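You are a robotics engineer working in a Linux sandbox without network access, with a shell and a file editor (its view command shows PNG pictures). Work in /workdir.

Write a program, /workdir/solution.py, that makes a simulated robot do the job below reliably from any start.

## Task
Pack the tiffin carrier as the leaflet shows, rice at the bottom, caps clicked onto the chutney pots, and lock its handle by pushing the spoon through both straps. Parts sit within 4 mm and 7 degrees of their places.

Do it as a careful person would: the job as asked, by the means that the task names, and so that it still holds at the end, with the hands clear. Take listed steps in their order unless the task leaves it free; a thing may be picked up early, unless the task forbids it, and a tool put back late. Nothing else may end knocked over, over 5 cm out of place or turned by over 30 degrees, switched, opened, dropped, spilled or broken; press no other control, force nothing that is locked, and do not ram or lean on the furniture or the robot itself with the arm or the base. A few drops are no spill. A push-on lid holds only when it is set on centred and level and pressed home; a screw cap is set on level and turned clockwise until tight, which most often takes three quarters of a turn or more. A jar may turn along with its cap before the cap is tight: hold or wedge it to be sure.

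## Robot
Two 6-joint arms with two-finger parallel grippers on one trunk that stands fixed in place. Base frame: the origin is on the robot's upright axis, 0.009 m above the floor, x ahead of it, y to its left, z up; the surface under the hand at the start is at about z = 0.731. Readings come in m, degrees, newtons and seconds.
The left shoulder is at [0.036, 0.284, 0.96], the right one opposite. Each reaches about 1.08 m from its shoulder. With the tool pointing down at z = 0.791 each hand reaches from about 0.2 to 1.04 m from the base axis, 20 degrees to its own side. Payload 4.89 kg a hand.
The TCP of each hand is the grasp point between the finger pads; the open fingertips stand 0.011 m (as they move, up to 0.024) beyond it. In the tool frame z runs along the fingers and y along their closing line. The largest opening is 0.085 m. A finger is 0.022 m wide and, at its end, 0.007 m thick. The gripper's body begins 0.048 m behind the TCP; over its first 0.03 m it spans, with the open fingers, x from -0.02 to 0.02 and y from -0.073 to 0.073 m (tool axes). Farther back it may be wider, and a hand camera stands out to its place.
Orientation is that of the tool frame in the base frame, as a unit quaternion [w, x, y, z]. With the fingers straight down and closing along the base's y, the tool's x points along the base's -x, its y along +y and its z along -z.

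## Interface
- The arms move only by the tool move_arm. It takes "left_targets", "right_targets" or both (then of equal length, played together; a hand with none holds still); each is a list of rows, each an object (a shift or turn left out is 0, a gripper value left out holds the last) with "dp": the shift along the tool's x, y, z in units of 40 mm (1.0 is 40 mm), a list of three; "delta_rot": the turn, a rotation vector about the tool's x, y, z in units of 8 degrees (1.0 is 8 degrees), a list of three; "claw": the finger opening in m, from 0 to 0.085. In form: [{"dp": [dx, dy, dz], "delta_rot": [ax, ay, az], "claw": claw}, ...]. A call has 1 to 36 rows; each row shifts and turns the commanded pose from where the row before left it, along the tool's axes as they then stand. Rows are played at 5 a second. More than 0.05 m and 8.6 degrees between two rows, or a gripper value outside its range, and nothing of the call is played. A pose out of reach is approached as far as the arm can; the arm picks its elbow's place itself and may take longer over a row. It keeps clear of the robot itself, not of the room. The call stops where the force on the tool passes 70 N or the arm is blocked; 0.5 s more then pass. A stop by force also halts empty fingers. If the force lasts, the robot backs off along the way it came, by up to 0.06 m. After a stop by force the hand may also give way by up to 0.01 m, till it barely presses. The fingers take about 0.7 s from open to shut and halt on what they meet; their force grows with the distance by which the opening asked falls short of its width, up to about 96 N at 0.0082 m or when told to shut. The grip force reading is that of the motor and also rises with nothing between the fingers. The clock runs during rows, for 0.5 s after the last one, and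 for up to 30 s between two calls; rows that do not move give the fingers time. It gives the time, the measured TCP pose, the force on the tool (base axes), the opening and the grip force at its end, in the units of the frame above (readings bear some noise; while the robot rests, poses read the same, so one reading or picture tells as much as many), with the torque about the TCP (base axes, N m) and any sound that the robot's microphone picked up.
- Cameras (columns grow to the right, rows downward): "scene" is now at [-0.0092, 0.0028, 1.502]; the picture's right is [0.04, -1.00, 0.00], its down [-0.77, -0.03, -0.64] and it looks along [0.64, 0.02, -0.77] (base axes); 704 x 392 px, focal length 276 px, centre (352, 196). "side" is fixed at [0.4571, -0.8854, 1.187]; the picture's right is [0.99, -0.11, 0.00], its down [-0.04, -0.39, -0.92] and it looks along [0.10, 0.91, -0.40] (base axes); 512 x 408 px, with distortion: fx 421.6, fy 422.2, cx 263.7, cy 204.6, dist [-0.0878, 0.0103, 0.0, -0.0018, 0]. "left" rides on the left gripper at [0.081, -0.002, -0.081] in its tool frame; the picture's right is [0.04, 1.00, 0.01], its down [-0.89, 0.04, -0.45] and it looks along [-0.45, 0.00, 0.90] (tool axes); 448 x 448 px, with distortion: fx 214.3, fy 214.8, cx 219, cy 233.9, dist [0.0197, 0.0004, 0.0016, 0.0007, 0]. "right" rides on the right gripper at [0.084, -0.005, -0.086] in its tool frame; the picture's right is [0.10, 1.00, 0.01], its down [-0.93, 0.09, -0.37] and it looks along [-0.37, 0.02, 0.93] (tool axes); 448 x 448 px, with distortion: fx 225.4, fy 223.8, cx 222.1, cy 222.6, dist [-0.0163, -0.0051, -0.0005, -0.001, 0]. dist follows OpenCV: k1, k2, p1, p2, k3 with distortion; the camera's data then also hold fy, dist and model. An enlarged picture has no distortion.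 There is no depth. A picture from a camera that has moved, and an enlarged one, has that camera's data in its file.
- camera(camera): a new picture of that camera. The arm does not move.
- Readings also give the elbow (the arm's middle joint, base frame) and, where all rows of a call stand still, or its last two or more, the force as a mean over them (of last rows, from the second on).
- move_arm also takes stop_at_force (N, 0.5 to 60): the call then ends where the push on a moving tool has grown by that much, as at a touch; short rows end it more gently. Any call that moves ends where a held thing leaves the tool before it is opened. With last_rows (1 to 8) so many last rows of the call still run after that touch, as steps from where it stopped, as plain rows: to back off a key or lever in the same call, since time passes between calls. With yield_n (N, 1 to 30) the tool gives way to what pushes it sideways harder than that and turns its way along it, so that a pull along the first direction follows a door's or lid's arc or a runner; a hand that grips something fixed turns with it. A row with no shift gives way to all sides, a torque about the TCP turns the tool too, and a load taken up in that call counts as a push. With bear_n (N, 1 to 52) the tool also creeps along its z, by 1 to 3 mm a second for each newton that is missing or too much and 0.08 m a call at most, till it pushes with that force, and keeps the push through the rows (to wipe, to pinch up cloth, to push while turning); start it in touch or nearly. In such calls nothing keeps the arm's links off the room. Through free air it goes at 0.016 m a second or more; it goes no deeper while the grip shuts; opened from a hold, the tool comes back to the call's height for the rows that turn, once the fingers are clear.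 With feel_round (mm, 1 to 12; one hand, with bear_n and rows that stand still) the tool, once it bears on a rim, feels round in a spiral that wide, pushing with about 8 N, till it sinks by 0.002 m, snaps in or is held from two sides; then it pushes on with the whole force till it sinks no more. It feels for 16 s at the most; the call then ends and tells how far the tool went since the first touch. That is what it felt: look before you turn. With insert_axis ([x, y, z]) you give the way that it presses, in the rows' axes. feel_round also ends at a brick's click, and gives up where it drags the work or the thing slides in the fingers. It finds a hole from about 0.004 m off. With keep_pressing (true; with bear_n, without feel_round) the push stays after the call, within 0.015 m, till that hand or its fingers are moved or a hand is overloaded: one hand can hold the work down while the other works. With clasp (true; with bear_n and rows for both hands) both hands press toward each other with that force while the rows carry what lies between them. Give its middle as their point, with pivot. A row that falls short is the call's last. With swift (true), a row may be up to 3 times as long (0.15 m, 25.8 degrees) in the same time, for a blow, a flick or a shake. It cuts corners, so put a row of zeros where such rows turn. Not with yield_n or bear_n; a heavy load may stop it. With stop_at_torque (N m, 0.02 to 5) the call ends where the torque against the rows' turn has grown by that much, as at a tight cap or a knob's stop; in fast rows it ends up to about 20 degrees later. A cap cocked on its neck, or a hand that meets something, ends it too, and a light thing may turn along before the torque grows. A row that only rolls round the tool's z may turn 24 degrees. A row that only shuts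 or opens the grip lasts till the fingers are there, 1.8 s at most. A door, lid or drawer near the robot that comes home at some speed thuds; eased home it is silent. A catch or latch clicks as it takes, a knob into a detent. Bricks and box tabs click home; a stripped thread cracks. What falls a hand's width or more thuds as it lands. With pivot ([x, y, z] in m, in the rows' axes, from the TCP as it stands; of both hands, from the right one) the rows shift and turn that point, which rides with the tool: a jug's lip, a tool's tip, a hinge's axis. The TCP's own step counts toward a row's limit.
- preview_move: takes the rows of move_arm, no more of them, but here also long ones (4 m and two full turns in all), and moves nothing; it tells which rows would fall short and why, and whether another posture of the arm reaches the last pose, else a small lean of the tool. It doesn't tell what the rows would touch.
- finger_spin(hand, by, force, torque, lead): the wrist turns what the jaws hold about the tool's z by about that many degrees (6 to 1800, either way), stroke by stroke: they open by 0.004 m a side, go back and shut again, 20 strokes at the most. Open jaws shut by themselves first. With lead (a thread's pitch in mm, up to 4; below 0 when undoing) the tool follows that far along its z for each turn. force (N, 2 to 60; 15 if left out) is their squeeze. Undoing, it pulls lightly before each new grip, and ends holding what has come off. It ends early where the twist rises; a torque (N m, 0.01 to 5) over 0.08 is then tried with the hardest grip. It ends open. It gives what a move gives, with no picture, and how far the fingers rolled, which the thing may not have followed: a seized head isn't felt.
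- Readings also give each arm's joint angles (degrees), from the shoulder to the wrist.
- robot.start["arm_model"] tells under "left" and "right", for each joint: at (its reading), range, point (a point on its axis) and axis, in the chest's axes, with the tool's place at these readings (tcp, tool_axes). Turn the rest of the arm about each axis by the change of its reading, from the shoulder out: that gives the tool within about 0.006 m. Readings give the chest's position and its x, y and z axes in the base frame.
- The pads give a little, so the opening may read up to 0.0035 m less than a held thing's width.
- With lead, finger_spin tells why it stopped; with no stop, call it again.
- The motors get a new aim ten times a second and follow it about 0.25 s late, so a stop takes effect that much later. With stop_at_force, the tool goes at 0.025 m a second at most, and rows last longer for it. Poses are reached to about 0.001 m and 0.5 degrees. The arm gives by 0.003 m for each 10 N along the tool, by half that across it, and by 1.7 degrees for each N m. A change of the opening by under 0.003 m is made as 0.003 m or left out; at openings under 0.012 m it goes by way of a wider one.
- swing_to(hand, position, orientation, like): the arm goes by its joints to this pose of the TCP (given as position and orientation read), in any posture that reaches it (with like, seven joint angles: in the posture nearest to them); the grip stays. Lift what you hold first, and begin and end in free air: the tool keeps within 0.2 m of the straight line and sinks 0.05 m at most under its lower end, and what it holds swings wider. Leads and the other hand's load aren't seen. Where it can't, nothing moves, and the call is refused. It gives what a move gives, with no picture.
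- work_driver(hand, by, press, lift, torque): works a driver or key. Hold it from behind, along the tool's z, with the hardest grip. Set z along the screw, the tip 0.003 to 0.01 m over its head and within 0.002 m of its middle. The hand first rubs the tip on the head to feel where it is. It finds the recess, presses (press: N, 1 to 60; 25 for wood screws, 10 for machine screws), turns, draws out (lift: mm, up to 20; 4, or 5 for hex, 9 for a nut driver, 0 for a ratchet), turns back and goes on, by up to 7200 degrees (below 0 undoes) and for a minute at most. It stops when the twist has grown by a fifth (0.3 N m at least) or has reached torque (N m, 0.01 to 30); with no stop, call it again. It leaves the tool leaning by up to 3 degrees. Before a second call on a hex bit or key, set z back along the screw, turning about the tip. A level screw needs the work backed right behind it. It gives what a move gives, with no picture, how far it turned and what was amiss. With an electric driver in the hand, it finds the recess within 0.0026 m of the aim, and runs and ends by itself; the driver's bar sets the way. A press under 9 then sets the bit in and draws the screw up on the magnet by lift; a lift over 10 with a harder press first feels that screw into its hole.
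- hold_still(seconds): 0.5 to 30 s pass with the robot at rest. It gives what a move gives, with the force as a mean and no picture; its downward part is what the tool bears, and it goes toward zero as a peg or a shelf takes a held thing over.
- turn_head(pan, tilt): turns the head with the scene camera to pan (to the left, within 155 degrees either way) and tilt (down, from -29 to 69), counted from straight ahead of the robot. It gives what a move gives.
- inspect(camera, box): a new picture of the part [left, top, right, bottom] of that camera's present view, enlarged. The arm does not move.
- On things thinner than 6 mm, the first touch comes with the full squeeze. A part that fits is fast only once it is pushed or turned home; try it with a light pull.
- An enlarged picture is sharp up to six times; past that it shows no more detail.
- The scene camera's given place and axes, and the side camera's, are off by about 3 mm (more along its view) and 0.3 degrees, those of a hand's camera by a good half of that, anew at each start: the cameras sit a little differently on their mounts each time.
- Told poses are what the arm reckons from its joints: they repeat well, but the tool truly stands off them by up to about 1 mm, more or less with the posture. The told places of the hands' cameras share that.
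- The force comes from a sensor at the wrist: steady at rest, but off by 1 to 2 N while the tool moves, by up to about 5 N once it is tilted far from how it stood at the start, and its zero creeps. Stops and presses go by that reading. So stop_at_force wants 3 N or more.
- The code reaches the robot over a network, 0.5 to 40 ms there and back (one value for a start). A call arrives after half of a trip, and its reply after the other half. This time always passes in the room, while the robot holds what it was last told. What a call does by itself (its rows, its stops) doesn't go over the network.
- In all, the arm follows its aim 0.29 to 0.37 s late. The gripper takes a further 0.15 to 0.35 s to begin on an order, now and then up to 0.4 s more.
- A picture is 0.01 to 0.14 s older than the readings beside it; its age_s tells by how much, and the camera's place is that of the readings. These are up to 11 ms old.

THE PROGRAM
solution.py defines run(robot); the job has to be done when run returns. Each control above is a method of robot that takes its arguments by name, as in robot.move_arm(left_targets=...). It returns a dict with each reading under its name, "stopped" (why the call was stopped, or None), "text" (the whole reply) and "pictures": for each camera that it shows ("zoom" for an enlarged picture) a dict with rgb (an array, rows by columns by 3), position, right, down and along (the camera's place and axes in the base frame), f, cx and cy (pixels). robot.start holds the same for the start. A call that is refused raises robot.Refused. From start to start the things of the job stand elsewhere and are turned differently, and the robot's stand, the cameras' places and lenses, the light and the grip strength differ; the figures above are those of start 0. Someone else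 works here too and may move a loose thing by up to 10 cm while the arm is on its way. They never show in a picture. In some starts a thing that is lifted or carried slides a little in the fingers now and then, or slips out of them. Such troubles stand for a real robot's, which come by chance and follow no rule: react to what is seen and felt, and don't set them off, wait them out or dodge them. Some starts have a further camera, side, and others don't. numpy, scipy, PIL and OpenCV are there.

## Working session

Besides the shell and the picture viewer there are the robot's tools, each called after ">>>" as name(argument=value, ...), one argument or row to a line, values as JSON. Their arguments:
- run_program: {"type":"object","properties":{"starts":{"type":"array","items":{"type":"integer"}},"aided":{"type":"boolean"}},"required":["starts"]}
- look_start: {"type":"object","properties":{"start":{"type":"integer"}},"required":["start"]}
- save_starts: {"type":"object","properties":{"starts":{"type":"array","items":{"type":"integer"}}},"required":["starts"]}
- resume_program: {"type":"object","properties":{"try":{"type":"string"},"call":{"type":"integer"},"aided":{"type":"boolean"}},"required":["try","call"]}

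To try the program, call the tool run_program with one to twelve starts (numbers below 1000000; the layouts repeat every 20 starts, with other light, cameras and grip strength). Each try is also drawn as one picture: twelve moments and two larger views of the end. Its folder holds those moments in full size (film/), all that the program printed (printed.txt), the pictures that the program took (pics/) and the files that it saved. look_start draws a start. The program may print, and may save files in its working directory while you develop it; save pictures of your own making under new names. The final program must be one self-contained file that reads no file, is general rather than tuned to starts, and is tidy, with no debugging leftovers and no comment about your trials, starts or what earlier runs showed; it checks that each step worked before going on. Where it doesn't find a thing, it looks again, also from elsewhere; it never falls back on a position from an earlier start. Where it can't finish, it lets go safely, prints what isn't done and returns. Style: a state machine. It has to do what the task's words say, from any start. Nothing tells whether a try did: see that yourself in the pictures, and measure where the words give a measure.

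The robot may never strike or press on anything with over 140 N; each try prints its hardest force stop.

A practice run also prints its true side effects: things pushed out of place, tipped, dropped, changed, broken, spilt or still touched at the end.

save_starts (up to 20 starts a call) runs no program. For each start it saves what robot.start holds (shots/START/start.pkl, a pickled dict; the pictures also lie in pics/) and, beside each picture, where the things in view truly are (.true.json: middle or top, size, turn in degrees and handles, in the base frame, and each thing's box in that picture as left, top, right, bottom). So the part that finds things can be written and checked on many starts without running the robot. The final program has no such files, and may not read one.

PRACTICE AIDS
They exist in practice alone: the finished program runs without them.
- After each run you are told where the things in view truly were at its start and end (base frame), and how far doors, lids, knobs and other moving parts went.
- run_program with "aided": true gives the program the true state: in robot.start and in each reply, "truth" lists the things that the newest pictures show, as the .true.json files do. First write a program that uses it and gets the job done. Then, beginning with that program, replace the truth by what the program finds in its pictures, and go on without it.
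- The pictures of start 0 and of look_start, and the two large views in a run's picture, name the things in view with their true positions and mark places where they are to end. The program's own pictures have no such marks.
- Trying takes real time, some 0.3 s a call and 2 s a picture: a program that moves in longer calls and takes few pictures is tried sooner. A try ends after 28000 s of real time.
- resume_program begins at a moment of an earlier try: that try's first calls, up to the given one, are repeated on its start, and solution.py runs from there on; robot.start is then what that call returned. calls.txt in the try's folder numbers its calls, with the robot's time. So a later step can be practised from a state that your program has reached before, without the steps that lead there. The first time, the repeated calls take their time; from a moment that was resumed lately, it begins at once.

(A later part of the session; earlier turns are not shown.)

```bash
cd /workdir && ls && wc -l src/*.py dev/*.py && cat tools/build.sh && cat src/a_geometry.py src/b_gripper.py src/c_view.py
```

```text
dev
exp
pics
runs
shots
solution.py
src
start0
tmp
tools
   98 src/a_geometry.py
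   45 src/b_gripper.py
   60 src/c_view.py
  202 src/d_parts.py
  194 src/e_sight.py
   98 src/f_bench.py
  134 src/g_arm.py
  197 src/h_plan.py
  416 src/i_job.py
   44 dev/collect.py
  101 dev/log.py
 1589 total
#!/bin/bash
# tools/build.sh [dev]
cd /workdir; cat src/*.py > solution.py
[ "$1" = dev ] && cat dev/log.py >> solution.py
python -c "import ast;ast.parse(open('/workdir/solution.py').read())" && python -c "import solution" && wc -l solution.py
"""Packs the tiffin carrier as its leaflet shows and locks the handle with the spoon.

Lengths are in millimetres and angles in degrees, in the robot's base frame. A part's own frame has its origin in
the middle of its foot, z up, and x along its straps, lugs or length. Sizes are nominal: the cameras measure the
one factor by which the set at hand differs from them.
"""
from dataclasses import dataclass, field, replace
from enum import Enum, auto
from functools import lru_cache, partial
from itertools import product
from operator import attrgetter

import cv2
import numpy as np
from scipy.spatial.transform import Rotation


class Trouble(Exception):
    """A step did not go as it should."""


# ---------------------------------------------------------------------------------------------------- geometry

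UP = np.array([0.0, 0.0, 1.0])


class Pose:
    """A rigid placement. It is applied to another pose, or to points, with @."""

    def __init__(self, p=(0, 0, 0), axes=np.eye(3)):
        self.p = np.array(p, float)
        self.axes = np.array(axes, float)

    def __matmul__(self, other):
        if isinstance(other, Pose):
            return Pose(self.p + self.axes @ other.p, self.axes @ other.axes)
        return np.asarray(other) @ self.axes.T + self.p

    def inverse(self):
        return Pose(-self.p @ self.axes, self.axes.T)

    def moved(self, step):
        return Pose(self.p + step, self.axes)

    def raised(self, height):
        return self.moved(UP * height)

    def levelled(self):
        return Pose(self.p, turn(z=self.yaw).axes)

    @property
    def yaw(self):
        """The turn about the upright that remains once the tilt is taken out."""
        a = self.axes
        return np.degrees(np.arctan2(a[1, 0] - a[0, 1], a[0, 0] + a[1, 1]))

    @property
    def tilt(self):
        return np.degrees(np.arccos(np.clip(self.axes[2, 2], -1, 1)))

    @property
    def rotation(self):
        return Rotation.from_matrix(self.axes).as_rotvec(degrees=True)


def shift(x=0.0, y=0.0, z=0.0):
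    return Pose((x, y, z))


def turn(x=0.0, y=0.0, z=0.0):
    return Pose(axes=cv2.Rodrigues(np.radians([x, y, z]))[0])


def down(yaw=0.0, pitch=0.0):
    """The tool pointing down, turned about the upright and then leant about its closing line."""
    return turn(z=yaw) @ turn(y=180 + pitch)


def unit(vectors):
    return vectors / (np.linalg.norm(vectors, axis=-1, keepdims=True) + 1e-12)


def wrap(angle, period=360):
    return (angle + period / 2) % period - period / 2


def apart(a, b):
    """The distance of two points as seen from above."""
    return np.linalg.norm((np.asarray(a) - b)[..., :2], axis=-1)


def circle(radius, z, count):
    angles = np.linspace(0, 2 * np.pi, count, endpoint=False)
    return np.c_[radius * np.cos(angles), radius * np.sin(angles), np.full(count, z)]


def lattice(xs, ys, zs):
    return np.stack(np.meshgrid(xs, ys, zs, indexing="ij"), -1).reshape(-1, 3).astype(float)


# ----------------------------------------------------------------------------------------------------- gripper

WIDE_OPEN = 85.0


def finger_reach(opening):
    """How far the fingertips stand beyond the TCP: they swing on links."""
    return np.sqrt(57.5 ** 2 - (opening / 2 - 5.7) ** 2) - 33


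@lru_cache(8)
def gripper_boxes(opening):
    """The hand as boxes in the tool frame, indexed by box, axis and (low, high)."""
    y, z = opening / 2, finger_reach(opening)
    finger = [(-11, 11, y, y + 7.5, z - 38, z),
              (-7.5, 7.5, y + 7.5, y + 12, z - 38, z - 6),
              (-7.5, 7.5, y + 7.5, y + 14, z - 38, z - 9),
              (-13, 13, y + 1, y + 16, z - 60, z - 38),
              (-7.5, 7.5, y + 14, y + 33, z - 60, z - 42),
              (-18, 18, 5, y + 12, -88, z - 60),
              (-6, 6, y + 12, y / 2 + 54, -58, z - 60),
              (-6, 6, 20, 71, -86, -55)]
    mirrored = [(x0, x1, -y1, -y0, z0, z1) for x0, x1, y0, y1, z0, z1 in finger]
    body = [(-13, 13, -43, 43, -110, -50), (-55, -30, -17, 17, -123, -81),
            (-38, 38, -22, 22, -240, -99), (-22, 22, -38, 38, -240, -99), (-31, 31, -31, 31, -240, -99)]
    camera = [(62, 104, -19, 19, -120, -79), (35, 75, -8, 8, -128, -101)]
    return np.array(finger + mirrored + body + camera, np.float32).reshape(-1, 3, 2)


def lowest_point(tool, opening):
    return tool.p[2] + (gripper_boxes(opening) * tool.axes[2][:, None]).min(axis=2).sum(axis=1).min()


def clearances(obstacles, tool, opening):
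    """The hand's distance from each set of points, as far as 20, leaving out what lies well below it."""
    boxes, floor = gripper_boxes(opening), lowest_point(tool, opening) - 1.5
    distances = np.full(len(obstacles), 20.0)
    for index, points in enumerate(obstacles):
        local = tool.inverse() @ points[points[:, 2] > floor]
        local = local[np.all(np.abs(local - (25, 0, -105)) < (100, 95, 155), axis=1), None].astype(np.float32)
        gaps = np.maximum(np.maximum(boxes[:, :, 0] - local, local - boxes[:, :, 1]), 0)
        distances[index] = np.sqrt(np.einsum("ijk,ijk->ij", gaps, gaps).min(initial=400))
    return distances


# ---------------------------------------------------------------------------------------------------- pictures

def camera_pose(picture):
    axes = np.array([picture["right"], picture["down"], picture["along"]]).T
    return Pose(1000 * np.array(picture["position"]), Rotation.from_matrix(axes).as_matrix())


class View:
    """An undistorted picture, where it was taken from, and the hand that may hide some of it."""

    def __init__(self, picture, correction, tool=None, opening=None):
        self.rgb = picture["rgb"]
        self.tones = cv2.GaussianBlur(16 * np.sqrt(self.rgb.astype(np.float32) + 8), (0, 0), 0.8)
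        self.pose = camera_pose(picture) @ correction
        self.focal = picture["f"]
        self.middle = np.array([picture["cx"], picture["cy"]]) - 0.5
        self.hidden = np.zeros(self.rgb.shape[:2], np.uint8)
        for box in gripper_boxes(opening)[:17] if tool else ():
            corners = self.pixels(tool @ lattice(*(box + (-1, 1))))
            cv2.fillConvexPoly(self.hidden, cv2.convexHull(np.clip(corners, -3e4, 3e4).astype(np.int32)), 1)

    def pixels(self, points):
        local = self.pose.inverse() @ points
        return self.focal * local[..., :2] / np.maximum(local[..., 2:], 1) + self.middle

    def sample(self, image, points):
        """The image's values at a two-dimensional array of points."""
        where = self.pixels(points).astype(np.float32)
        return cv2.remap(image, where, None, cv2.INTER_LINEAR, borderMode=cv2.BORDER_REPLICATE)

    def pixel_size(self, point):
        return max((self.pose.inverse() @ point)[2], 30) / self.focal

    def shows(self, points):
        """Which points lie in the picture and not behind the fingers."""
        where = self.pixels(points)
        inside = np.all((where > 3) & (where < np.array(self.rgb.shape[1::-1]) - 4), axis=-1)
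        where = (where * inside[..., None]).astype(int)
        return inside & (self.hidden[where[..., 1], where[..., 0]] == 0)


class Camera:
    """Takes enlarged pictures of a place. It rides on a hand or stands still."""

    def __init__(self, robot, name, carrier=Pose()):
        self.robot, self.name = robot, name
        self.lens = robot.camera(camera=name)["pictures"][name]
        self.mount = carrier.inverse() @ camera_pose(self.lens)
        self.correction = Pose()

    def view(self, point, radius, tool=None, opening=None):
        x, y, depth = ((tool or Pose()) @ self.mount @ self.correction).inverse() @ point
        size = np.array(self.lens["rgb"].shape[1::-1])
        half = size * np.clip(self.lens["f"] * radius / depth / size.min(), 1 / 12, 1 / 2)
        middle = self.lens["f"] * np.array([x, y]) / depth + (self.lens["cx"], self.lens["cy"])
        middle = np.clip(middle, half, size - half)
        box = [int(round(edge)) for edge in np.r_[middle - half, middle + half]]
        return View(self.robot.inspect(camera=self.name, box=box)["pictures"]["zoom"], self.correction, tool, opening)
```

```bash
cd /workdir && cat src/d_parts.py src/e_sight.py
```

```text
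# ------------------------------------------------------------------------------------------------------- parts

TIN_RADIUS, TIN_HEIGHT, TIN_WALL, TIN_FLOOR, TIN_PITCH = 63.6, 47.0, 1.25, 4.5, 43.0
FRAME_FLOOR, STRAP_AT, STRAP_TOP, SLOT_SILL = 3.3, 67.6, 172.6, 155.3
BOARD_HEIGHT, DIVIDER_TOP, LINER_TOP, POT_HEIGHT, LID_HEIGHT = 11.3, 14.0, 12.5, 27.0, 18.0


@dataclass
class Outline:
    """Edge points with their tangents.

    Seen from the eye, the part's own colour lies left of an outer edge (sense 1), right of an inner edge (-1), and
    on either side of an edge of sense 0.
    """
    points: np.ndarray
    tangents: np.ndarray
    sense: np.ndarray

    def __add__(self, other):
        return Outline(np.r_[self.points, other.points], np.r_[self.tangents, other.tangents],
                       np.r_[self.sense, other.sense])

    def __getitem__(self, which):
        return Outline(self.points[which], self.tangents[which], self.sense[which])

    def placed(self, pose, scale=1.0):
        return Outline(pose @ (scale * self.points), self.tangents @ pose.axes.T, self.sense)

    def both_ends(self):
        return self + self.placed(turn(z=180))

    def inner(self):
        return Outline(self.points, self.tangents, -self.sense)

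    def either_side(self):
        return Outline(self.points, self.tangents, 0 * self.sense)


def trace(corners, spacing=2.0, closed=False):
    corners = np.array(corners, float)
    if closed:
        corners = np.r_[corners, corners[:1]]
    sides = np.diff(corners, axis=0)
    marks = np.r_[0, np.cumsum(np.linalg.norm(sides, axis=1))]
    count = int(marks[-1] / spacing) + 1
    along = (np.arange(count) + 0.5) * marks[-1] / count
    side = np.searchsorted(marks, along) - 1
    tangents = unit(sides[side])
    return Outline(corners[side] + tangents * (along - marks[side])[:, None], tangents, np.ones(count))


def flat(corners, z, spacing=2.0, closed=False):
    return trace([(x, y, z) for x, y in corners], spacing, closed)


def ring(radius, z, spacing=2.0):
    return trace(circle(radius, z, 180), spacing, closed=True)


def silhouette(points, eye, spacing=1.5):
    """The outline of the convex solid that the points span."""
    toward = unit(eye - points.mean(axis=0))
    right = unit(np.cross((0, 1, 0), toward))
    seen = (points - eye) @ np.c_[right, np.cross(toward, right)] / ((eye - points) @ toward)[:, None]
    return trace(points[cv2.convexHull(np.float32(1000 * seen), returnPoints=False)[:, 0]], spacing, closed=True)


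def revolved(profile):
    return np.vstack([circle(radius, z, 60) for radius, z in profile])


def rim(radius, wall, z, spacing):
    return ring(radius, z, spacing) + ring(radius - wall, z, spacing).inner()


TIN_RIM = rim(TIN_RADIUS, TIN_WALL, TIN_HEIGHT, 3.5)
TIN_LUG = flat([(65.5, -1.45), (74.3, -1.45), (74.3, 1.45), (65.5, 1.45)], TIN_HEIGHT - 9.8, 1.2)
TIN_LUGS = (TIN_LUG.placed(shift(y=10.8)) + TIN_LUG.placed(shift(y=-10.8))).both_ends()


def tin_outline(eye):
    rays = eye - TIN_LUGS.points
    past_rim = apart(TIN_LUGS.points + rays * 9.8 / rays[:, 2:], 0) > TIN_RADIUS + 1
    return TIN_RIM + TIN_LUGS[past_rim]


def strap_outline(eye, lowest, spacing):
    faces = STRAP_AT + np.array([-1.4, 1.4])
    corners = np.r_[lattice(faces, (-8.25, 8.25), (lowest, STRAP_TOP - 7.8)), lattice(faces, (-3.5, 3.5), STRAP_TOP)]
    strap = silhouette(corners, eye, spacing).either_side()
    return strap[strap.points[:, 2] > lowest + 1]


def straps_outline(eye, lowest=SLOT_SILL - 6, spacing=0.8):
    half_turn = turn(z=180)
    return strap_outline(eye, lowest, spacing) + strap_outline(half_turn @ eye, lowest, spacing).placed(half_turn)


def frame_outline(eye):
    floor = ring(61.6, FRAME_FLOOR, 3)
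    chock = flat([(64, -9.5), (72, -9.5), (72, 9.5), (64, 9.5)], 5.7)
    chocks = (chock.placed(turn(z=45)) + chock.placed(turn(z=-45))).both_ends()
    return floor[np.abs(floor.points[:, 1]) > 10] + chocks + straps_outline(eye, FRAME_FLOOR, 4)


def leaflet_outline(eye):
    return trace([(40, 209, 50), (0, 209, -8), (0, -209, -8), (40, -209, 50)], 4)


IDLI_BODY = revolved([(15, 0), (20, 2.3), (22.2, 5.5), (22.95, 11.5), (22.4, 13.5), (20.5, 16), (16.5, 18.7), (9, 21)])
CAP_BODY = revolved([(24.4, 0), (24.4, 9.8), (23.4, 11)])
LADDU_BALL = revolved([(14.6, 11.8), (15.4, 15), (15, 18.5), (11.7, 26.6), (7.5, 30.7), (3, 32)])


def pot_outline(eye):
    return rim(21.6, 1.0, POT_HEIGHT, 1.5)


def lid_outline(eye):
    return ring(64, 5.5, 3) + ring(23, LID_HEIGHT).either_side()


def handle_outline(eye):
    end = flat([(20, -12.25), (73.6, -12.25), (73.6, 12.25), (20, 12.25)], 4.0)
    slot = flat([(65.35, -9), (69.85, -9), (69.85, 9), (65.35, 9)], 4.0, 1.2, closed=True).inner()
    return (end + slot).both_ends()


def spoon_outline(eye):
    stem = flat([(55, 4.25), (-90, 4.25)], 4.2, 3) + flat([(-90, -4.25), (55, -4.25)], 4.2, 3)
    tip = flat([(-90, 4.25), (-99, 2), (-99, -2), (-90, -4.25)], 4.2, 0.4)
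    bowl = trace(circle(1, 3.0, 60) * (21, 14.5, 1) + (78, 0, 0), closed=True)
    return stem + tip + bowl[bowl.points[:, 0] > 59]


def span(low, high, spacing=6.0):
    return np.linspace(low, high, int((high - low) / spacing) + 2)


def disc(radius, z):
    points = lattice(span(-radius, radius), span(-radius, radius), z)
    return np.r_[points[apart(points, 0) < radius], ring(radius, z, 4).points]


def tin_solid(filling):
    rings = [(TIN_RADIUS - TIN_WALL / 2, z) for z in span(5, TIN_HEIGHT, 10)]
    return np.vstack([disc(60, filling)] + [ring(radius, z, 4).points for radius, z in rings] +
                     [lattice((-74, -69, 69, 74), (-12, 12), (28, 37))])


FRAME_SOLID = np.r_[disc(72, 5.7), lattice((-69, -66.2, 66.2, 69), span(-8.25, 8.25), span(0, STRAP_TOP))]
LEAFLET_SOLID = turn(y=-56).moved((-10, 0, -10)) @ lattice(span(0, 320, 10), span(-218, 218, 10), 0)
HANDLE_SOLID = np.vstack([lattice(span(-x, x), (-y, y), z)
                          for x, y, z in ((73.6, 12.3, 5), (46, 12, 18), (39, 10, 32), (31, 8, 44), (31, 8, 55))])
SPOON_SOLID = np.r_[spoon_outline(UP).points, lattice((-76, 34), span(-15, 15), 2)]
BOARD_SOLID = lattice(span(-375, 375), span(-95, 224), 0)

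PALE, WARM, BLUE = np.array([0.25, 0.3, 0.45]), np.array([0.6, 0.1, -0.7]), np.array([-0.6, 0.0, 0.6])


@dataclass(eq=False)
class Kind:
    """What the parts of one sort have in common."""
    name: str
    outline: callable           # its edges as seen from a point
    solid: np.ndarray           # points on its surface, for keeping clear of it
    radius: float
    level: float                # the height of its outline
    period: int = 0             # the turn after which it looks the same, 0 if it is round
    yaws: range = range(1)      # the turns to try when spotting it
    tint: np.ndarray = field(default_factory=lambda: PALE)

    def seen(self, pose, scale, eye):
        return self.outline(pose.inverse() @ eye / scale).placed(pose, scale)

    @property
    def small(self):
        return self.radius < 30

    @property
    def plain(self):
        """The kind without the details that are too small to spot it by."""
        return ANY_TIN if self in TINS else self


LEAFLET = Kind("leaflet", leaflet_outline, LEAFLET_SOLID, 209, 0, 360, range(-24, 25, 2))
FRAME = Kind("frame", frame_outline, FRAME_SOLID, 72, FRAME_FLOOR, 180, range(60, 121, 3))
STRAPS = Kind("straps", straps_outline, FRAME_SOLID, 72, SLOT_SILL, 180)
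ANY_TIN = Kind("tin", lambda eye: TIN_RIM, TIN_RIM.points, 74, TIN_HEIGHT)
RICE_TIN = Kind("rice tin", tin_outline, tin_solid(32.6), 74, TIN_HEIGHT, 180)
QUARTERED_TIN = Kind("quartered tin", tin_outline, tin_solid(DIVIDER_TOP), 74, TIN_HEIGHT, 180)
GREEN_TIN = Kind("green tin", tin_outline, tin_solid(LINER_TOP), 74, TIN_HEIGHT, 180)
LID = Kind("lid", lid_outline, np.r_[disc(64, 6.5), disc(40, 9.5), disc(23, LID_HEIGHT)], 64, 5.5)
HANDLE = Kind("handle", handle_outline, HANDLE_SOLID, 75, 4, 180, range(0, 180, 4))
SPOON = Kind("spoon", spoon_outline, SPOON_SOLID, 99, 4, 360, range(0, 360, 3))
CAP = Kind("cap", partial(silhouette, CAP_BODY), CAP_BODY, 24.5, 5.5, tint=BLUE)
POT = Kind("pot", pot_outline, revolved([(21.5, z) for z in (3, 11, 19, POT_HEIGHT)]), 21.5, POT_HEIGHT)
IDLI = Kind("idli", partial(silhouette, IDLI_BODY), IDLI_BODY, 23, 10.5)
LADDU = Kind("laddu", partial(silhouette, LADDU_BALL), LADDU_BALL, 16, 18, tint=WARM)
TINS = RICE_TIN, QUARTERED_TIN, GREEN_TIN


# --------------------------------------------------------------------------------------- finding and measuring

@dataclass
class Fit:
    """A part's pose and size, and the share of its visible outline that lies on edges in the pictures."""
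    pose: Pose
    scale: float
    quality: float
    correction: Pose


def best_of(fits):
    return max(fits, key=attrgetter("quality"), default=None)


def nearest_edges(view, outline, tint, reach):
    """For each outline point: the direction across the edge, the way to the best edge, and that edge's strength."""
    across = unit(np.cross(outline.tangents, view.pose.p - outline.points))
    step = view.pixel_size(outline.points.mean(axis=0))
    count = max(2, int(reach / step) + 1)
    offsets = np.arange(-count - 2, count + 3)
    line = outline.points[:, None] + across[:, None] * (offsets * step)[:, None]
    profile = sum(view.sample(view.tones, line + outline.tangents[:, None] * step * k) for k in (-1.5, 0, 1.5)) / 3
    fall = (profile[:, :-2] - profile[:, 2:]) / 2
    sense = outline.sense[:, None]
    strength = np.where(sense, sense * (fall @ tint), np.sqrt((fall ** 2).mean(axis=2)))
    before, here, after = strength[:, :-2], strength[:, 1:-1], strength[:, 2:]
    merit = np.where((here >= before) & (here > after), here, 0) * np.exp(-0.5 * (offsets[2:-2] / count) ** 2)
    best = np.arange(len(merit)), merit.argmax(axis=1)
    fraction = 0.5 * (after - before)[best] / np.maximum((2 * here - before - after)[best], 1e-6)
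    return across, (offsets[2:-2][best[1]] + np.clip(fraction, -0.5, 0.5)) * step, here[best] * (merit[best] > 0)


def fit(kind, views, guess, scale, slack, reaches=(3, 2, 1, 0.6), pivot=None):
    """Lays a part's outline onto the edges in the views.

    The slack says how far each unknown may be off: shift and turn in the pivot's axes, then, where given, the
    scale, and shift and turn of the camera on its mount.
    """
    pivot = pivot or guess
    slack = np.r_[slack, np.zeros(13 - len(slack))]
    found, gone = Fit(guess, scale, 0.0, Pose()), np.zeros(13)
    for reach in reaches:
        middle = (found.pose @ guess.inverse() @ pivot).p
        slopes, errors, strengths = [], [], []
        for view in views:
            outline = kind.seen(found.pose, found.scale, view.pose.p)
            outline = outline[view.shows(outline.points)]
            if len(outline.points) < 8:
                continue
            across, error, strength = nearest_edges(view, outline, kind.tint, reach)
            levers, rays = outline.points - middle, outline.points - view.pose.p
            slopes.append(np.c_[across @ pivot.axes, np.radians(np.cross(levers, across)) @ pivot.axes,
                                np.sum((outline.points - found.pose.p) * across, axis=1),
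                                -across @ view.pose.axes, -np.radians(np.cross(rays, across)) @ view.pose.axes])
            errors.append(error)
            strengths.append(strength)
        if not slopes:
            return Fit(guess, scale, 0.0, Pose())
        slopes, errors = np.vstack(slopes) * slack, np.concatenate(errors)
        trust = np.clip(np.concatenate(strengths) / 4 - 0.25, 0, 1)
        change = np.zeros(13)
        for spread in np.geomspace(reach, max(reach / 4, 0.2), 8):
            weighted = slopes.T * 2 * trust / (1 + ((errors - slopes @ change) / spread) ** 2) ** 2
            change = np.linalg.solve(weighted @ slopes + np.eye(13), weighted @ errors - gone)
        gone += change
        quality = np.mean(np.exp(-2 * (errors - slopes @ change) ** 2) * (trust > 0.1))
        change *= slack
        about = Pose(middle, pivot.axes)
        pose = about @ turn(*change[3:6]).moved(change[:3]) @ about.inverse() @ found.pose
        nudge = turn(*change[10:]).moved(change[7:10])
        for view in views:
            view.pose = view.pose @ nudge
        found = Fit(pose, found.scale * (1 + change[6]), quality, found.correction @ nudge)
    return found


def spot(kind, view, around, extent, scale, yaws=(0,), cell=1.5, most=1):
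    """Slides a part's outline over the level plane round a pose; gives the best (score, pose) pairs."""
    margin = int(1.3 * kind.radius * scale / cell) + 3
    xs, ys = (cell * np.arange(-int(half / cell) - margin, int(half / cell) + margin + 1) for half in extent)
    middle = around.p + UP * kind.level * scale
    plane = (middle + lattice(xs, ys, 0)).reshape(len(xs), len(ys), 3)
    blur = 0.4 * cell / view.pixel_size(middle)
    plan = view.sample(cv2.GaussianBlur(view.tones @ np.float32(kind.tint), (0, 0), blur), plane)
    rise = np.array(np.gradient(cv2.GaussianBlur(plan, (0, 0), 0.7)))
    rise *= view.shows(plane) / np.sqrt(rise[0] ** 2 + rise[1] ** 2 + 16)
    scores = []
    for yaw in yaws:
        outline = kind.seen(around @ turn(z=yaw), scale, view.pose.p)
        outline = outline[outline.sense > 0]
        rays = outline.points - view.pose.p
        inward = unit(np.cross(outline.tangents, rays)[:, :2])
        cells = (view.pose.p + rays * (middle - view.pose.p)[2] / rays[:, 2:] - middle)[:, :2] / cell - inward / 2
        cells = tuple(np.clip(np.rint(cells).astype(int) + margin, 0, 2 * margin).T)
        score = 0
        for axis in (0, 1):
            stencil = np.zeros((2 * margin + 1,) * 2, np.float32)
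            np.add.at(stencil, cells, inward[:, axis] / len(rays))
            score = score + cv2.matchTemplate(rise[axis], stencil, cv2.TM_CCORR)
        scores.append(score)
    best, turned = np.max(scores, axis=0), np.argmax(scores, axis=0)
    peaks = np.argwhere(best == cv2.dilate(best, np.ones((int(20 / cell) | 1,) * 2)))
    peaks = peaks[np.argsort(-best[tuple(peaks.T)])[:most]]
    return [(float(best[i, j]), around.moved((xs[i + margin], ys[j + margin], 0)) @ turn(z=yaws[turned[i, j]]))
            for i, j in peaks]


def support(kind, views, pose, scale):
    """How well a part's outline at a pose is borne out by the views, from 0 to 1."""
    borne = [np.zeros(1)]
    for view in views:
        outline = kind.seen(pose, scale, view.pose.p)
        _, error, strength = nearest_edges(view, outline, kind.tint, 1.2)
        borne.append((np.clip(strength / 6, 0, 1) * np.exp(-error ** 2))[view.shows(outline.points)])
    return np.concatenate(borne).mean()


def triangulate(kind, views, guess, scale, extent):
    """Spots a part near a guess in each view and puts it where the lines of sight meet."""
    lift = UP * kind.level * scale
    yaws = range(-6, 7) if len(kind.yaws) > 1 else (0,)
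    weights, total = 1e-3 * np.eye(3), 1e-3 * (guess.p + lift)
    for view in views:
        _, pose = spot(kind, view, guess, (extent, extent), scale, yaws, 1.0)[0]
        ray = unit(pose.p + lift - view.pose.p)
        weights += np.eye(3) - np.outer(ray, ray)
        total += view.pose.p - ray * (ray @ view.pose.p)
    return Pose(np.linalg.solve(weights, total) - lift, pose.axes)


def measure(kind, views, guess, scale, extent=25, twist=90):
    """The pose of a part near a guess. It counts as level unless a tilt suits the views clearly better."""
    pose = triangulate(kind.plain, views, guess.levelled(), scale, extent)
    if kind in TINS:
        pose = max((pose @ turn(z=yaw) for yaw in span(-twist, twist, 1.5)), key=lambda p: support(kind, views, p, scale))
    twist = 3 * bool(kind.period)
    level = fit(kind, views, pose, scale, (5, 5, 5, 0, 0, twist))
    if kind in (FRAME, LADDU):
        return level
    middle = shift(z=kind.level * scale)
    starts = [pose @ middle @ turn(*lean) for lean in (circle(20, 0, 4) if kind.small else [(0, 0)])]
    tilted = best_of(fit(kind, views, start @ middle.inverse(), scale, (5, 5, 5, 15, 15, twist), (4, 3, 2, 1, 1, 0.6), start)
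                     for start in starts)
    return tilted if tilted.quality > level.quality + 0.06 else level


@dataclass
class Look:
    """A part's face in a picture: its colour, how much brighter it is than its surroundings, and how broken up."""
    warmth: float
    green: float
    contrast: float
    roughness: float


def look_of(kind, view, pose, scale):
    rings = np.array([circle(kind.radius * share, kind.level, 48) for share in (0.2, 0.4, 0.5, 0.6, 1.25)])
    tones = view.sample(view.tones, pose @ (scale * rings))
    light = tones[:4].mean(axis=2)
    red, green, blue = np.moveaxis(tones[:4], 2, 0) / light
    return Look(np.median(red - blue), np.percentile(green - np.maximum(red, blue), 75),
                light.mean() / np.median(tones[4]), 10 * np.abs(np.diff(light[2:], 2)).mean() / light.mean())


# How many parts there are of each kind, the least score of their outline, and their look. The larger come first.
SIGNS = {
    LEAFLET: (1, 0.60, lambda look: True),
    FRAME: (1, 0.70, lambda look: look.roughness < 0.3),
    LID: (1, 0.72, lambda look: look.roughness < 0.17),
    RICE_TIN: (1, 0.45, lambda look: look.warmth > 0.22 and look.roughness > 0.3),
    GREEN_TIN: (1, 0.45, lambda look: look.green > 0.075),
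    QUARTERED_TIN: (1, 0.45, lambda look: look.warmth <= 0.22 and look.green <= 0.075 and look.roughness >= 0.17),
    SPOON: (1, 0.75, lambda look: True),
    HANDLE: (1, 0.65, lambda look: True),
    CAP: (2, 0.35, lambda look: look.warmth < -0.15),
    POT: (2, 0.50, lambda look: look.warmth > 0.15 and look.green < -0.07),
    LADDU: (2, 0.60, lambda look: look.warmth > 0.3),
    IDLI: (4, 0.33, lambda look: abs(look.warmth) <= 0.15 and look.contrast > 1.3 and look.roughness < 0.25),
}


def recognise(kind, view, around, extent, scale):
    """A fit for all that looks like a part of a kind, on the level plane round a point."""
    count, least, suits = SIGNS[kind]
    cell = 4 if kind is LEAFLET else 2.5 if len(kind.yaws) > 1 else 1.5
    for score, pose in spot(kind.plain, view, Pose(around), extent, scale, kind.yaws, cell, 4 * count):
        if score > least and suits(look_of(kind, view, pose, scale)):
            found = fit(kind.plain, [view], pose, scale, (4, 4, 0, 0, 0, 3 * bool(kind.plain.period), 0.03))
            found.quality = (score + found.quality) / 2
            if found.quality > least:
                yield found
```

```bash
cd /workdir && cat src/f_bench.py src/g_arm.py
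```

```text
# ------------------------------------------------------------------------------------------- what is on the bench

@dataclass(eq=False)
class Part:
    kind: Kind
    pose: Pose
    loose: bool = True
    tries: int = 0


class Bench:
    """Where the parts are, as last seen. The board's frame is that of the carrier: x to the left, y to the robot."""

    def __init__(self, frame_pose, scale):
        self.board, self.scale = frame_pose, scale
        self.frame = Part(FRAME, frame_pose, loose=False)
        self.parts = [self.frame]

    def anchor(self, frame_pose, scale):
        """Takes a better measurement of the frame, and carries the other parts along."""
        for part in self.parts:
            part.pose = Pose(frame_pose.p + (part.pose.p - self.board.p) * scale / self.scale, part.pose.axes)
        self.board = self.frame.pose = frame_pose
        self.scale = scale

    def loose(self, kind=None):
        return [part for part in self.parts if part.loose and kind in (None, part.kind)]

    def solid(self, part):
        return part.pose @ (part.kind.solid * (1 if part.kind is LEAFLET else self.scale))

    def obstacles(self, point, but=None):
        """Points on each thing that stands within a hand's length of a place."""
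        solids = [self.solid(part) for part in self.parts if part is not but] + [self.board @ (self.scale * BOARD_SOLID)]
        return [points for solid in solids if len(points := solid[apart(solid, point) < 220])]

    @property
    def table(self):
        return self.board.p[2] - BOARD_HEIGHT * self.scale

    @property
    def safe_height(self):
        """Nothing but the leaflet reaches this high."""
        return max(self.solid(part)[:, 2].max() for part in self.parts if part.kind is not LEAFLET) + 16

    def aside(self, point):
        """How far a point lies to the left of the carrier."""
        return (self.board.inverse() @ point)[0]

    def in_carrier(self, point):
        return apart(point, self.frame.pose.p) < TIN_RADIUS * self.scale

    def vacant(self, point, part):
        """Whether a part can be at a point: not under the table, and not in the place of its like."""
        return point[2] > self.table - 6 and not any(
            other.kind is part.kind and apart(other.pose.p, point) < part.kind.radius for other in self.parts if other is not part)

    def covered(self, view, point, parts):
        """Whether a view shows a point within the outline of one of the parts."""
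        pixel = tuple(map(float, view.pixels(point)))
        outlines = (part.kind.plain.seen(part.pose, self.scale, view.pose.p) for part in parts)
        hulls = [self.solid(part) if part.kind is LEAFLET else outline.points[outline.sense > 0]
                 for part, outline in zip(parts, outlines)]
        return any(cv2.pointPolygonTest(cv2.convexHull(np.float32(view.pixels(hull))), pixel, False) > 0 for hull in hulls)

    def notice(self, sights):
        """Takes in what is new in some (view, middle, extent), and forgets the places that parts have left."""
        larger = []
        for kind, (count, _, _) in SIGNS.items():
            fixed = [part for part in self.parts if not part.loose]
            count -= sum(part.kind is kind for part in fixed)
            if count == 0 or kind is LEAFLET:
                continue
            finds = [find for view, around, extent in sights for find in recognise(kind, view, around, extent, self.scale)
                     if np.all(np.abs(self.board.inverse() @ find.pose.p) < (570, 340, 100))
                     and not self.covered(view, find.pose.p + UP * kind.level, fixed + larger)]
            seen = []
            for find in sorted(finds, key=lambda find: -find.quality):
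                known = [part for part in self.loose(kind) if apart(part.pose.p, find.pose.p) < 24]
                if not known and len(seen) < count:
                    known = [Part(kind, find.pose)]
                    self.parts += known
                seen += [part for part in known if part not in seen]
            gone = [part for part in self.loose(kind) if part not in seen and (len(seen) == count or any(
                np.all(np.abs(part.pose.p - around)[:2] < extent) for _, around, extent in sights))]
            for part in gone[:max(len(self.loose(kind)) - count, 0)]:
                self.parts.remove(part)
            larger += self.loose(kind)

    def free_spot(self, part):
        """A place on the board with room round it, near the middle if possible."""
        spots = self.board @ (self.scale * lattice(span(-300, 300, 15), span(-20, 150, 15), 0))
        others = np.vstack([self.solid(other)[::3] for other in self.parts if other is not part])
        merits = [min(apart(others, spot).min() - part.kind.radius, 50) + 0.1 * apart(spot, self.board.p)
                  - 0.12 * abs(self.aside(spot)) for spot in spots]
        return Pose(spots[np.argmax(merits)], self.board.axes)


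# -------------------------------------------------------------------------------------------------------- arms

class Arm:
    """One arm with its gripper and camera."""

    ROW_SHIFT, ROW_TURN, ROWS_A_SECOND, ROWS_A_CALL = 40.0, 8.0, 5, 36
    ELBOW_ROOM = 535.0

    def __init__(self, robot, name):
        self.robot, self.name = robot, name
        self.side = 1 if name == "left" else -1
        self.reading = robot.start
        self.goal = self.pose
        self.row_axes = self.pose.axes
        self.camera = Camera(robot, name, self.pose)

        model = robot.start["arm_model"][name]
        joints, axes = 1000 * np.array(model["point"]), np.array(model["axis"])
        self.shoulder = joints[0] + 1000 * np.array(robot.start["chest position"])
        self.span = sum(np.linalg.norm(np.cross(joints[b] - joints[a], axes[1])) for a, b in ((1, 3), (3, 4)))
        self.wrist_aside = (joints[5] - joints[0]) @ axes[1]
        self.wrist_link = abs((joints[6] - joints[5]) @ axes[5])
        self.hand_length = abs((1000 * np.array(model["tcp"]) - joints[5]) @ axes[6])
        self.parking = down().moved(self.shoulder + (440, self.wrist_aside, 220))
        self.board = turn(z=90)
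        self.clicked = False

    @property
    def pose(self):
        w, x, y, z = self.reading[self.name + "_orientation"]
        return Pose(1000 * np.array(self.reading[self.name + "_position"]), Rotation.from_quat([x, y, z, w]).as_matrix())

    @property
    def opening(self):
        return min(1000 * self.reading[self.name + "_gripper_width"], WIDE_OPEN)

    @property
    def squeeze(self):
        return self.reading[self.name + "_grip_force"]

    @property
    def force(self):
        return np.array(self.reading[self.name + "_force"])

    def posture(self, tool):
        """The arm's heading at a tool pose, the tool's turn against that, and where the forearm ends."""
        wrist = tool.p - self.hand_length * tool.axes[:, 2] - self.shoulder
        heading = np.arctan2(wrist[1], wrist[0]) - np.arcsin(np.clip(self.wrist_aside / np.hypot(*wrist[:2]), -1, 1))
        across = np.array([-np.sin(heading), np.cos(heading), 0])
        joint = wrist - self.wrist_link * unit(np.cross(tool.axes[:, 2], across)) - self.wrist_aside * across
        return np.degrees(heading), wrap((tool @ turn(y=180)).yaw - np.degrees(heading)), joint

    def reaches(self, *tools):
        """Whether the poses lie within the joints' ranges and keep the forearm over the bench, away from walls."""
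        return all(abs(twist) < 155 and np.hypot(*joint[:2]) > 130 and np.linalg.norm(joint) < self.span - 12
                   and abs((self.board.inverse() @ (self.shoulder + joint))[0]) < self.ELBOW_ROOM
                   for _, twist, joint in map(self.posture, tools))

    def drawn_in(self, pose):
        """The pose, moved level towards the parking place until it is within reach."""
        inward = unit((self.parking.p - pose.p) * (1, 1, 0))
        return next((pose.moved(way * inward) for way in range(0, 200, 10) if self.reaches(pose.moved(way * inward))), pose)

    def steps(self, start, end, speed):
        """Poses along a straight line, one a row, turning the way round that the wrist allows."""
        yaws = [sum(self.posture(pose)[:2]) for pose in (start, end)]
        leans = [(pose @ down(yaw).inverse()).rotation for pose, yaw in zip((start, end), yaws)]
        swing = abs(yaws[1] - yaws[0]) + np.linalg.norm(leans[1] - leans[0])
        count = int(max(np.linalg.norm(end.p - start.p) * self.ROWS_A_SECOND / speed, swing / self.ROW_TURN)) + 1
        line = np.linspace(np.r_[start.p, leans[0], yaws[0]], np.r_[end.p, leans[1], yaws[1]], count + 1)
        return [(turn(*at[3:6]) @ down(at[6])).moved(at[:3]) for at in line[1:]]

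    def play(self, rows, **options):
        """Plays rows and tells whether they ran to their end."""
        self.reading = self.robot.move_arm(**{self.name + "_targets": rows}, **options)
        self.clicked |= "snap" in self.reading["text"].partition("heard:")[2]
        return not self.reading["stopped"] and "out of reach" not in self.reading["text"]

    def try_move(self, *poses, speed=200.0, opening=None, rest=1, **options):
        """Moves through the poses and tells whether the hand got there."""
        path = [self.goal]
        for pose in poses:
            path += self.steps(path[-1], pose, speed) + [pose] * rest
        for first in range(0, len(path) - 1, self.ROWS_A_CALL):
            piece, rows, turned = path[first:first + self.ROWS_A_CALL + 1], [], 0.0
            for before, after in zip(piece, piece[1:]):
                step = before.inverse() @ after
                rows.append({"dp": ((after.p - before.p) @ self.row_axes / self.ROW_SHIFT).tolist(),
                             "delta_rot": (step.rotation / self.ROW_TURN).tolist()})
                if opening is not None:
                    rows[-1]["claw"] = float(np.clip(opening, 0, WIDE_OPEN)) / 1000
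                self.row_axes = self.row_axes @ step.axes
                turned += np.linalg.norm(step.rotation)
            self.goal = piece[-1]
            if not self.play(rows, **options):
                if turned > 0.01 or np.linalg.norm(Pose(axes=self.row_axes.T @ self.pose.axes).rotation) > 1.5:
                    self.goal, self.row_axes = self.pose, self.pose.axes
                self.goal = Pose(self.pose.p, self.goal.axes)
                return False
        return True

    def move(self, *poses, **options):
        if not self.try_move(*poses, **options):
            raise Trouble(f"the {self.name} arm did not get where it was sent")

    def settle(self, pose, **options):
        """Goes to a pose close by, making up for what the arm stands off its goal."""
        self.goal = self.pose
        self.move(pose, speed=60, rest=2, **options)

    def feel(self, pose, force, speed=20.0, near=0.0):
        """Moves until the hand meets something that doesn't give; returns how far short of the pose it is."""
        short = np.inf
        while not self.try_move(pose, speed=speed, stop_at_force=force):
            before, short = short, np.linalg.norm(pose.p - self.pose.p)
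            if "force" not in str(self.reading["stopped"]):
                raise Trouble(f"the {self.name} arm was stopped on its way")
            if short < near or short > before - 0.7:
                return short
        return 0.0

    def claw(self, opening):
        self.play([{"claw": float(np.clip(opening, 0, WIDE_OPEN)) / 1000}])

    def view(self, point, radius):
        return self.camera.view(point, radius, self.pose, self.opening)

    def viewpoint(self, point, direction, distance, yaw):
        """The pose whose camera sees a point, clear of the fingers, from a direction."""
        direction = unit(np.array(direction, float))
        lean = turn(*np.degrees(np.arccos(direction[2])) * unit(np.cross(UP, direction)))
        return (lean @ down(yaw, 8)).moved(point + distance * direction) @ Pose(-self.camera.mount.p)
```

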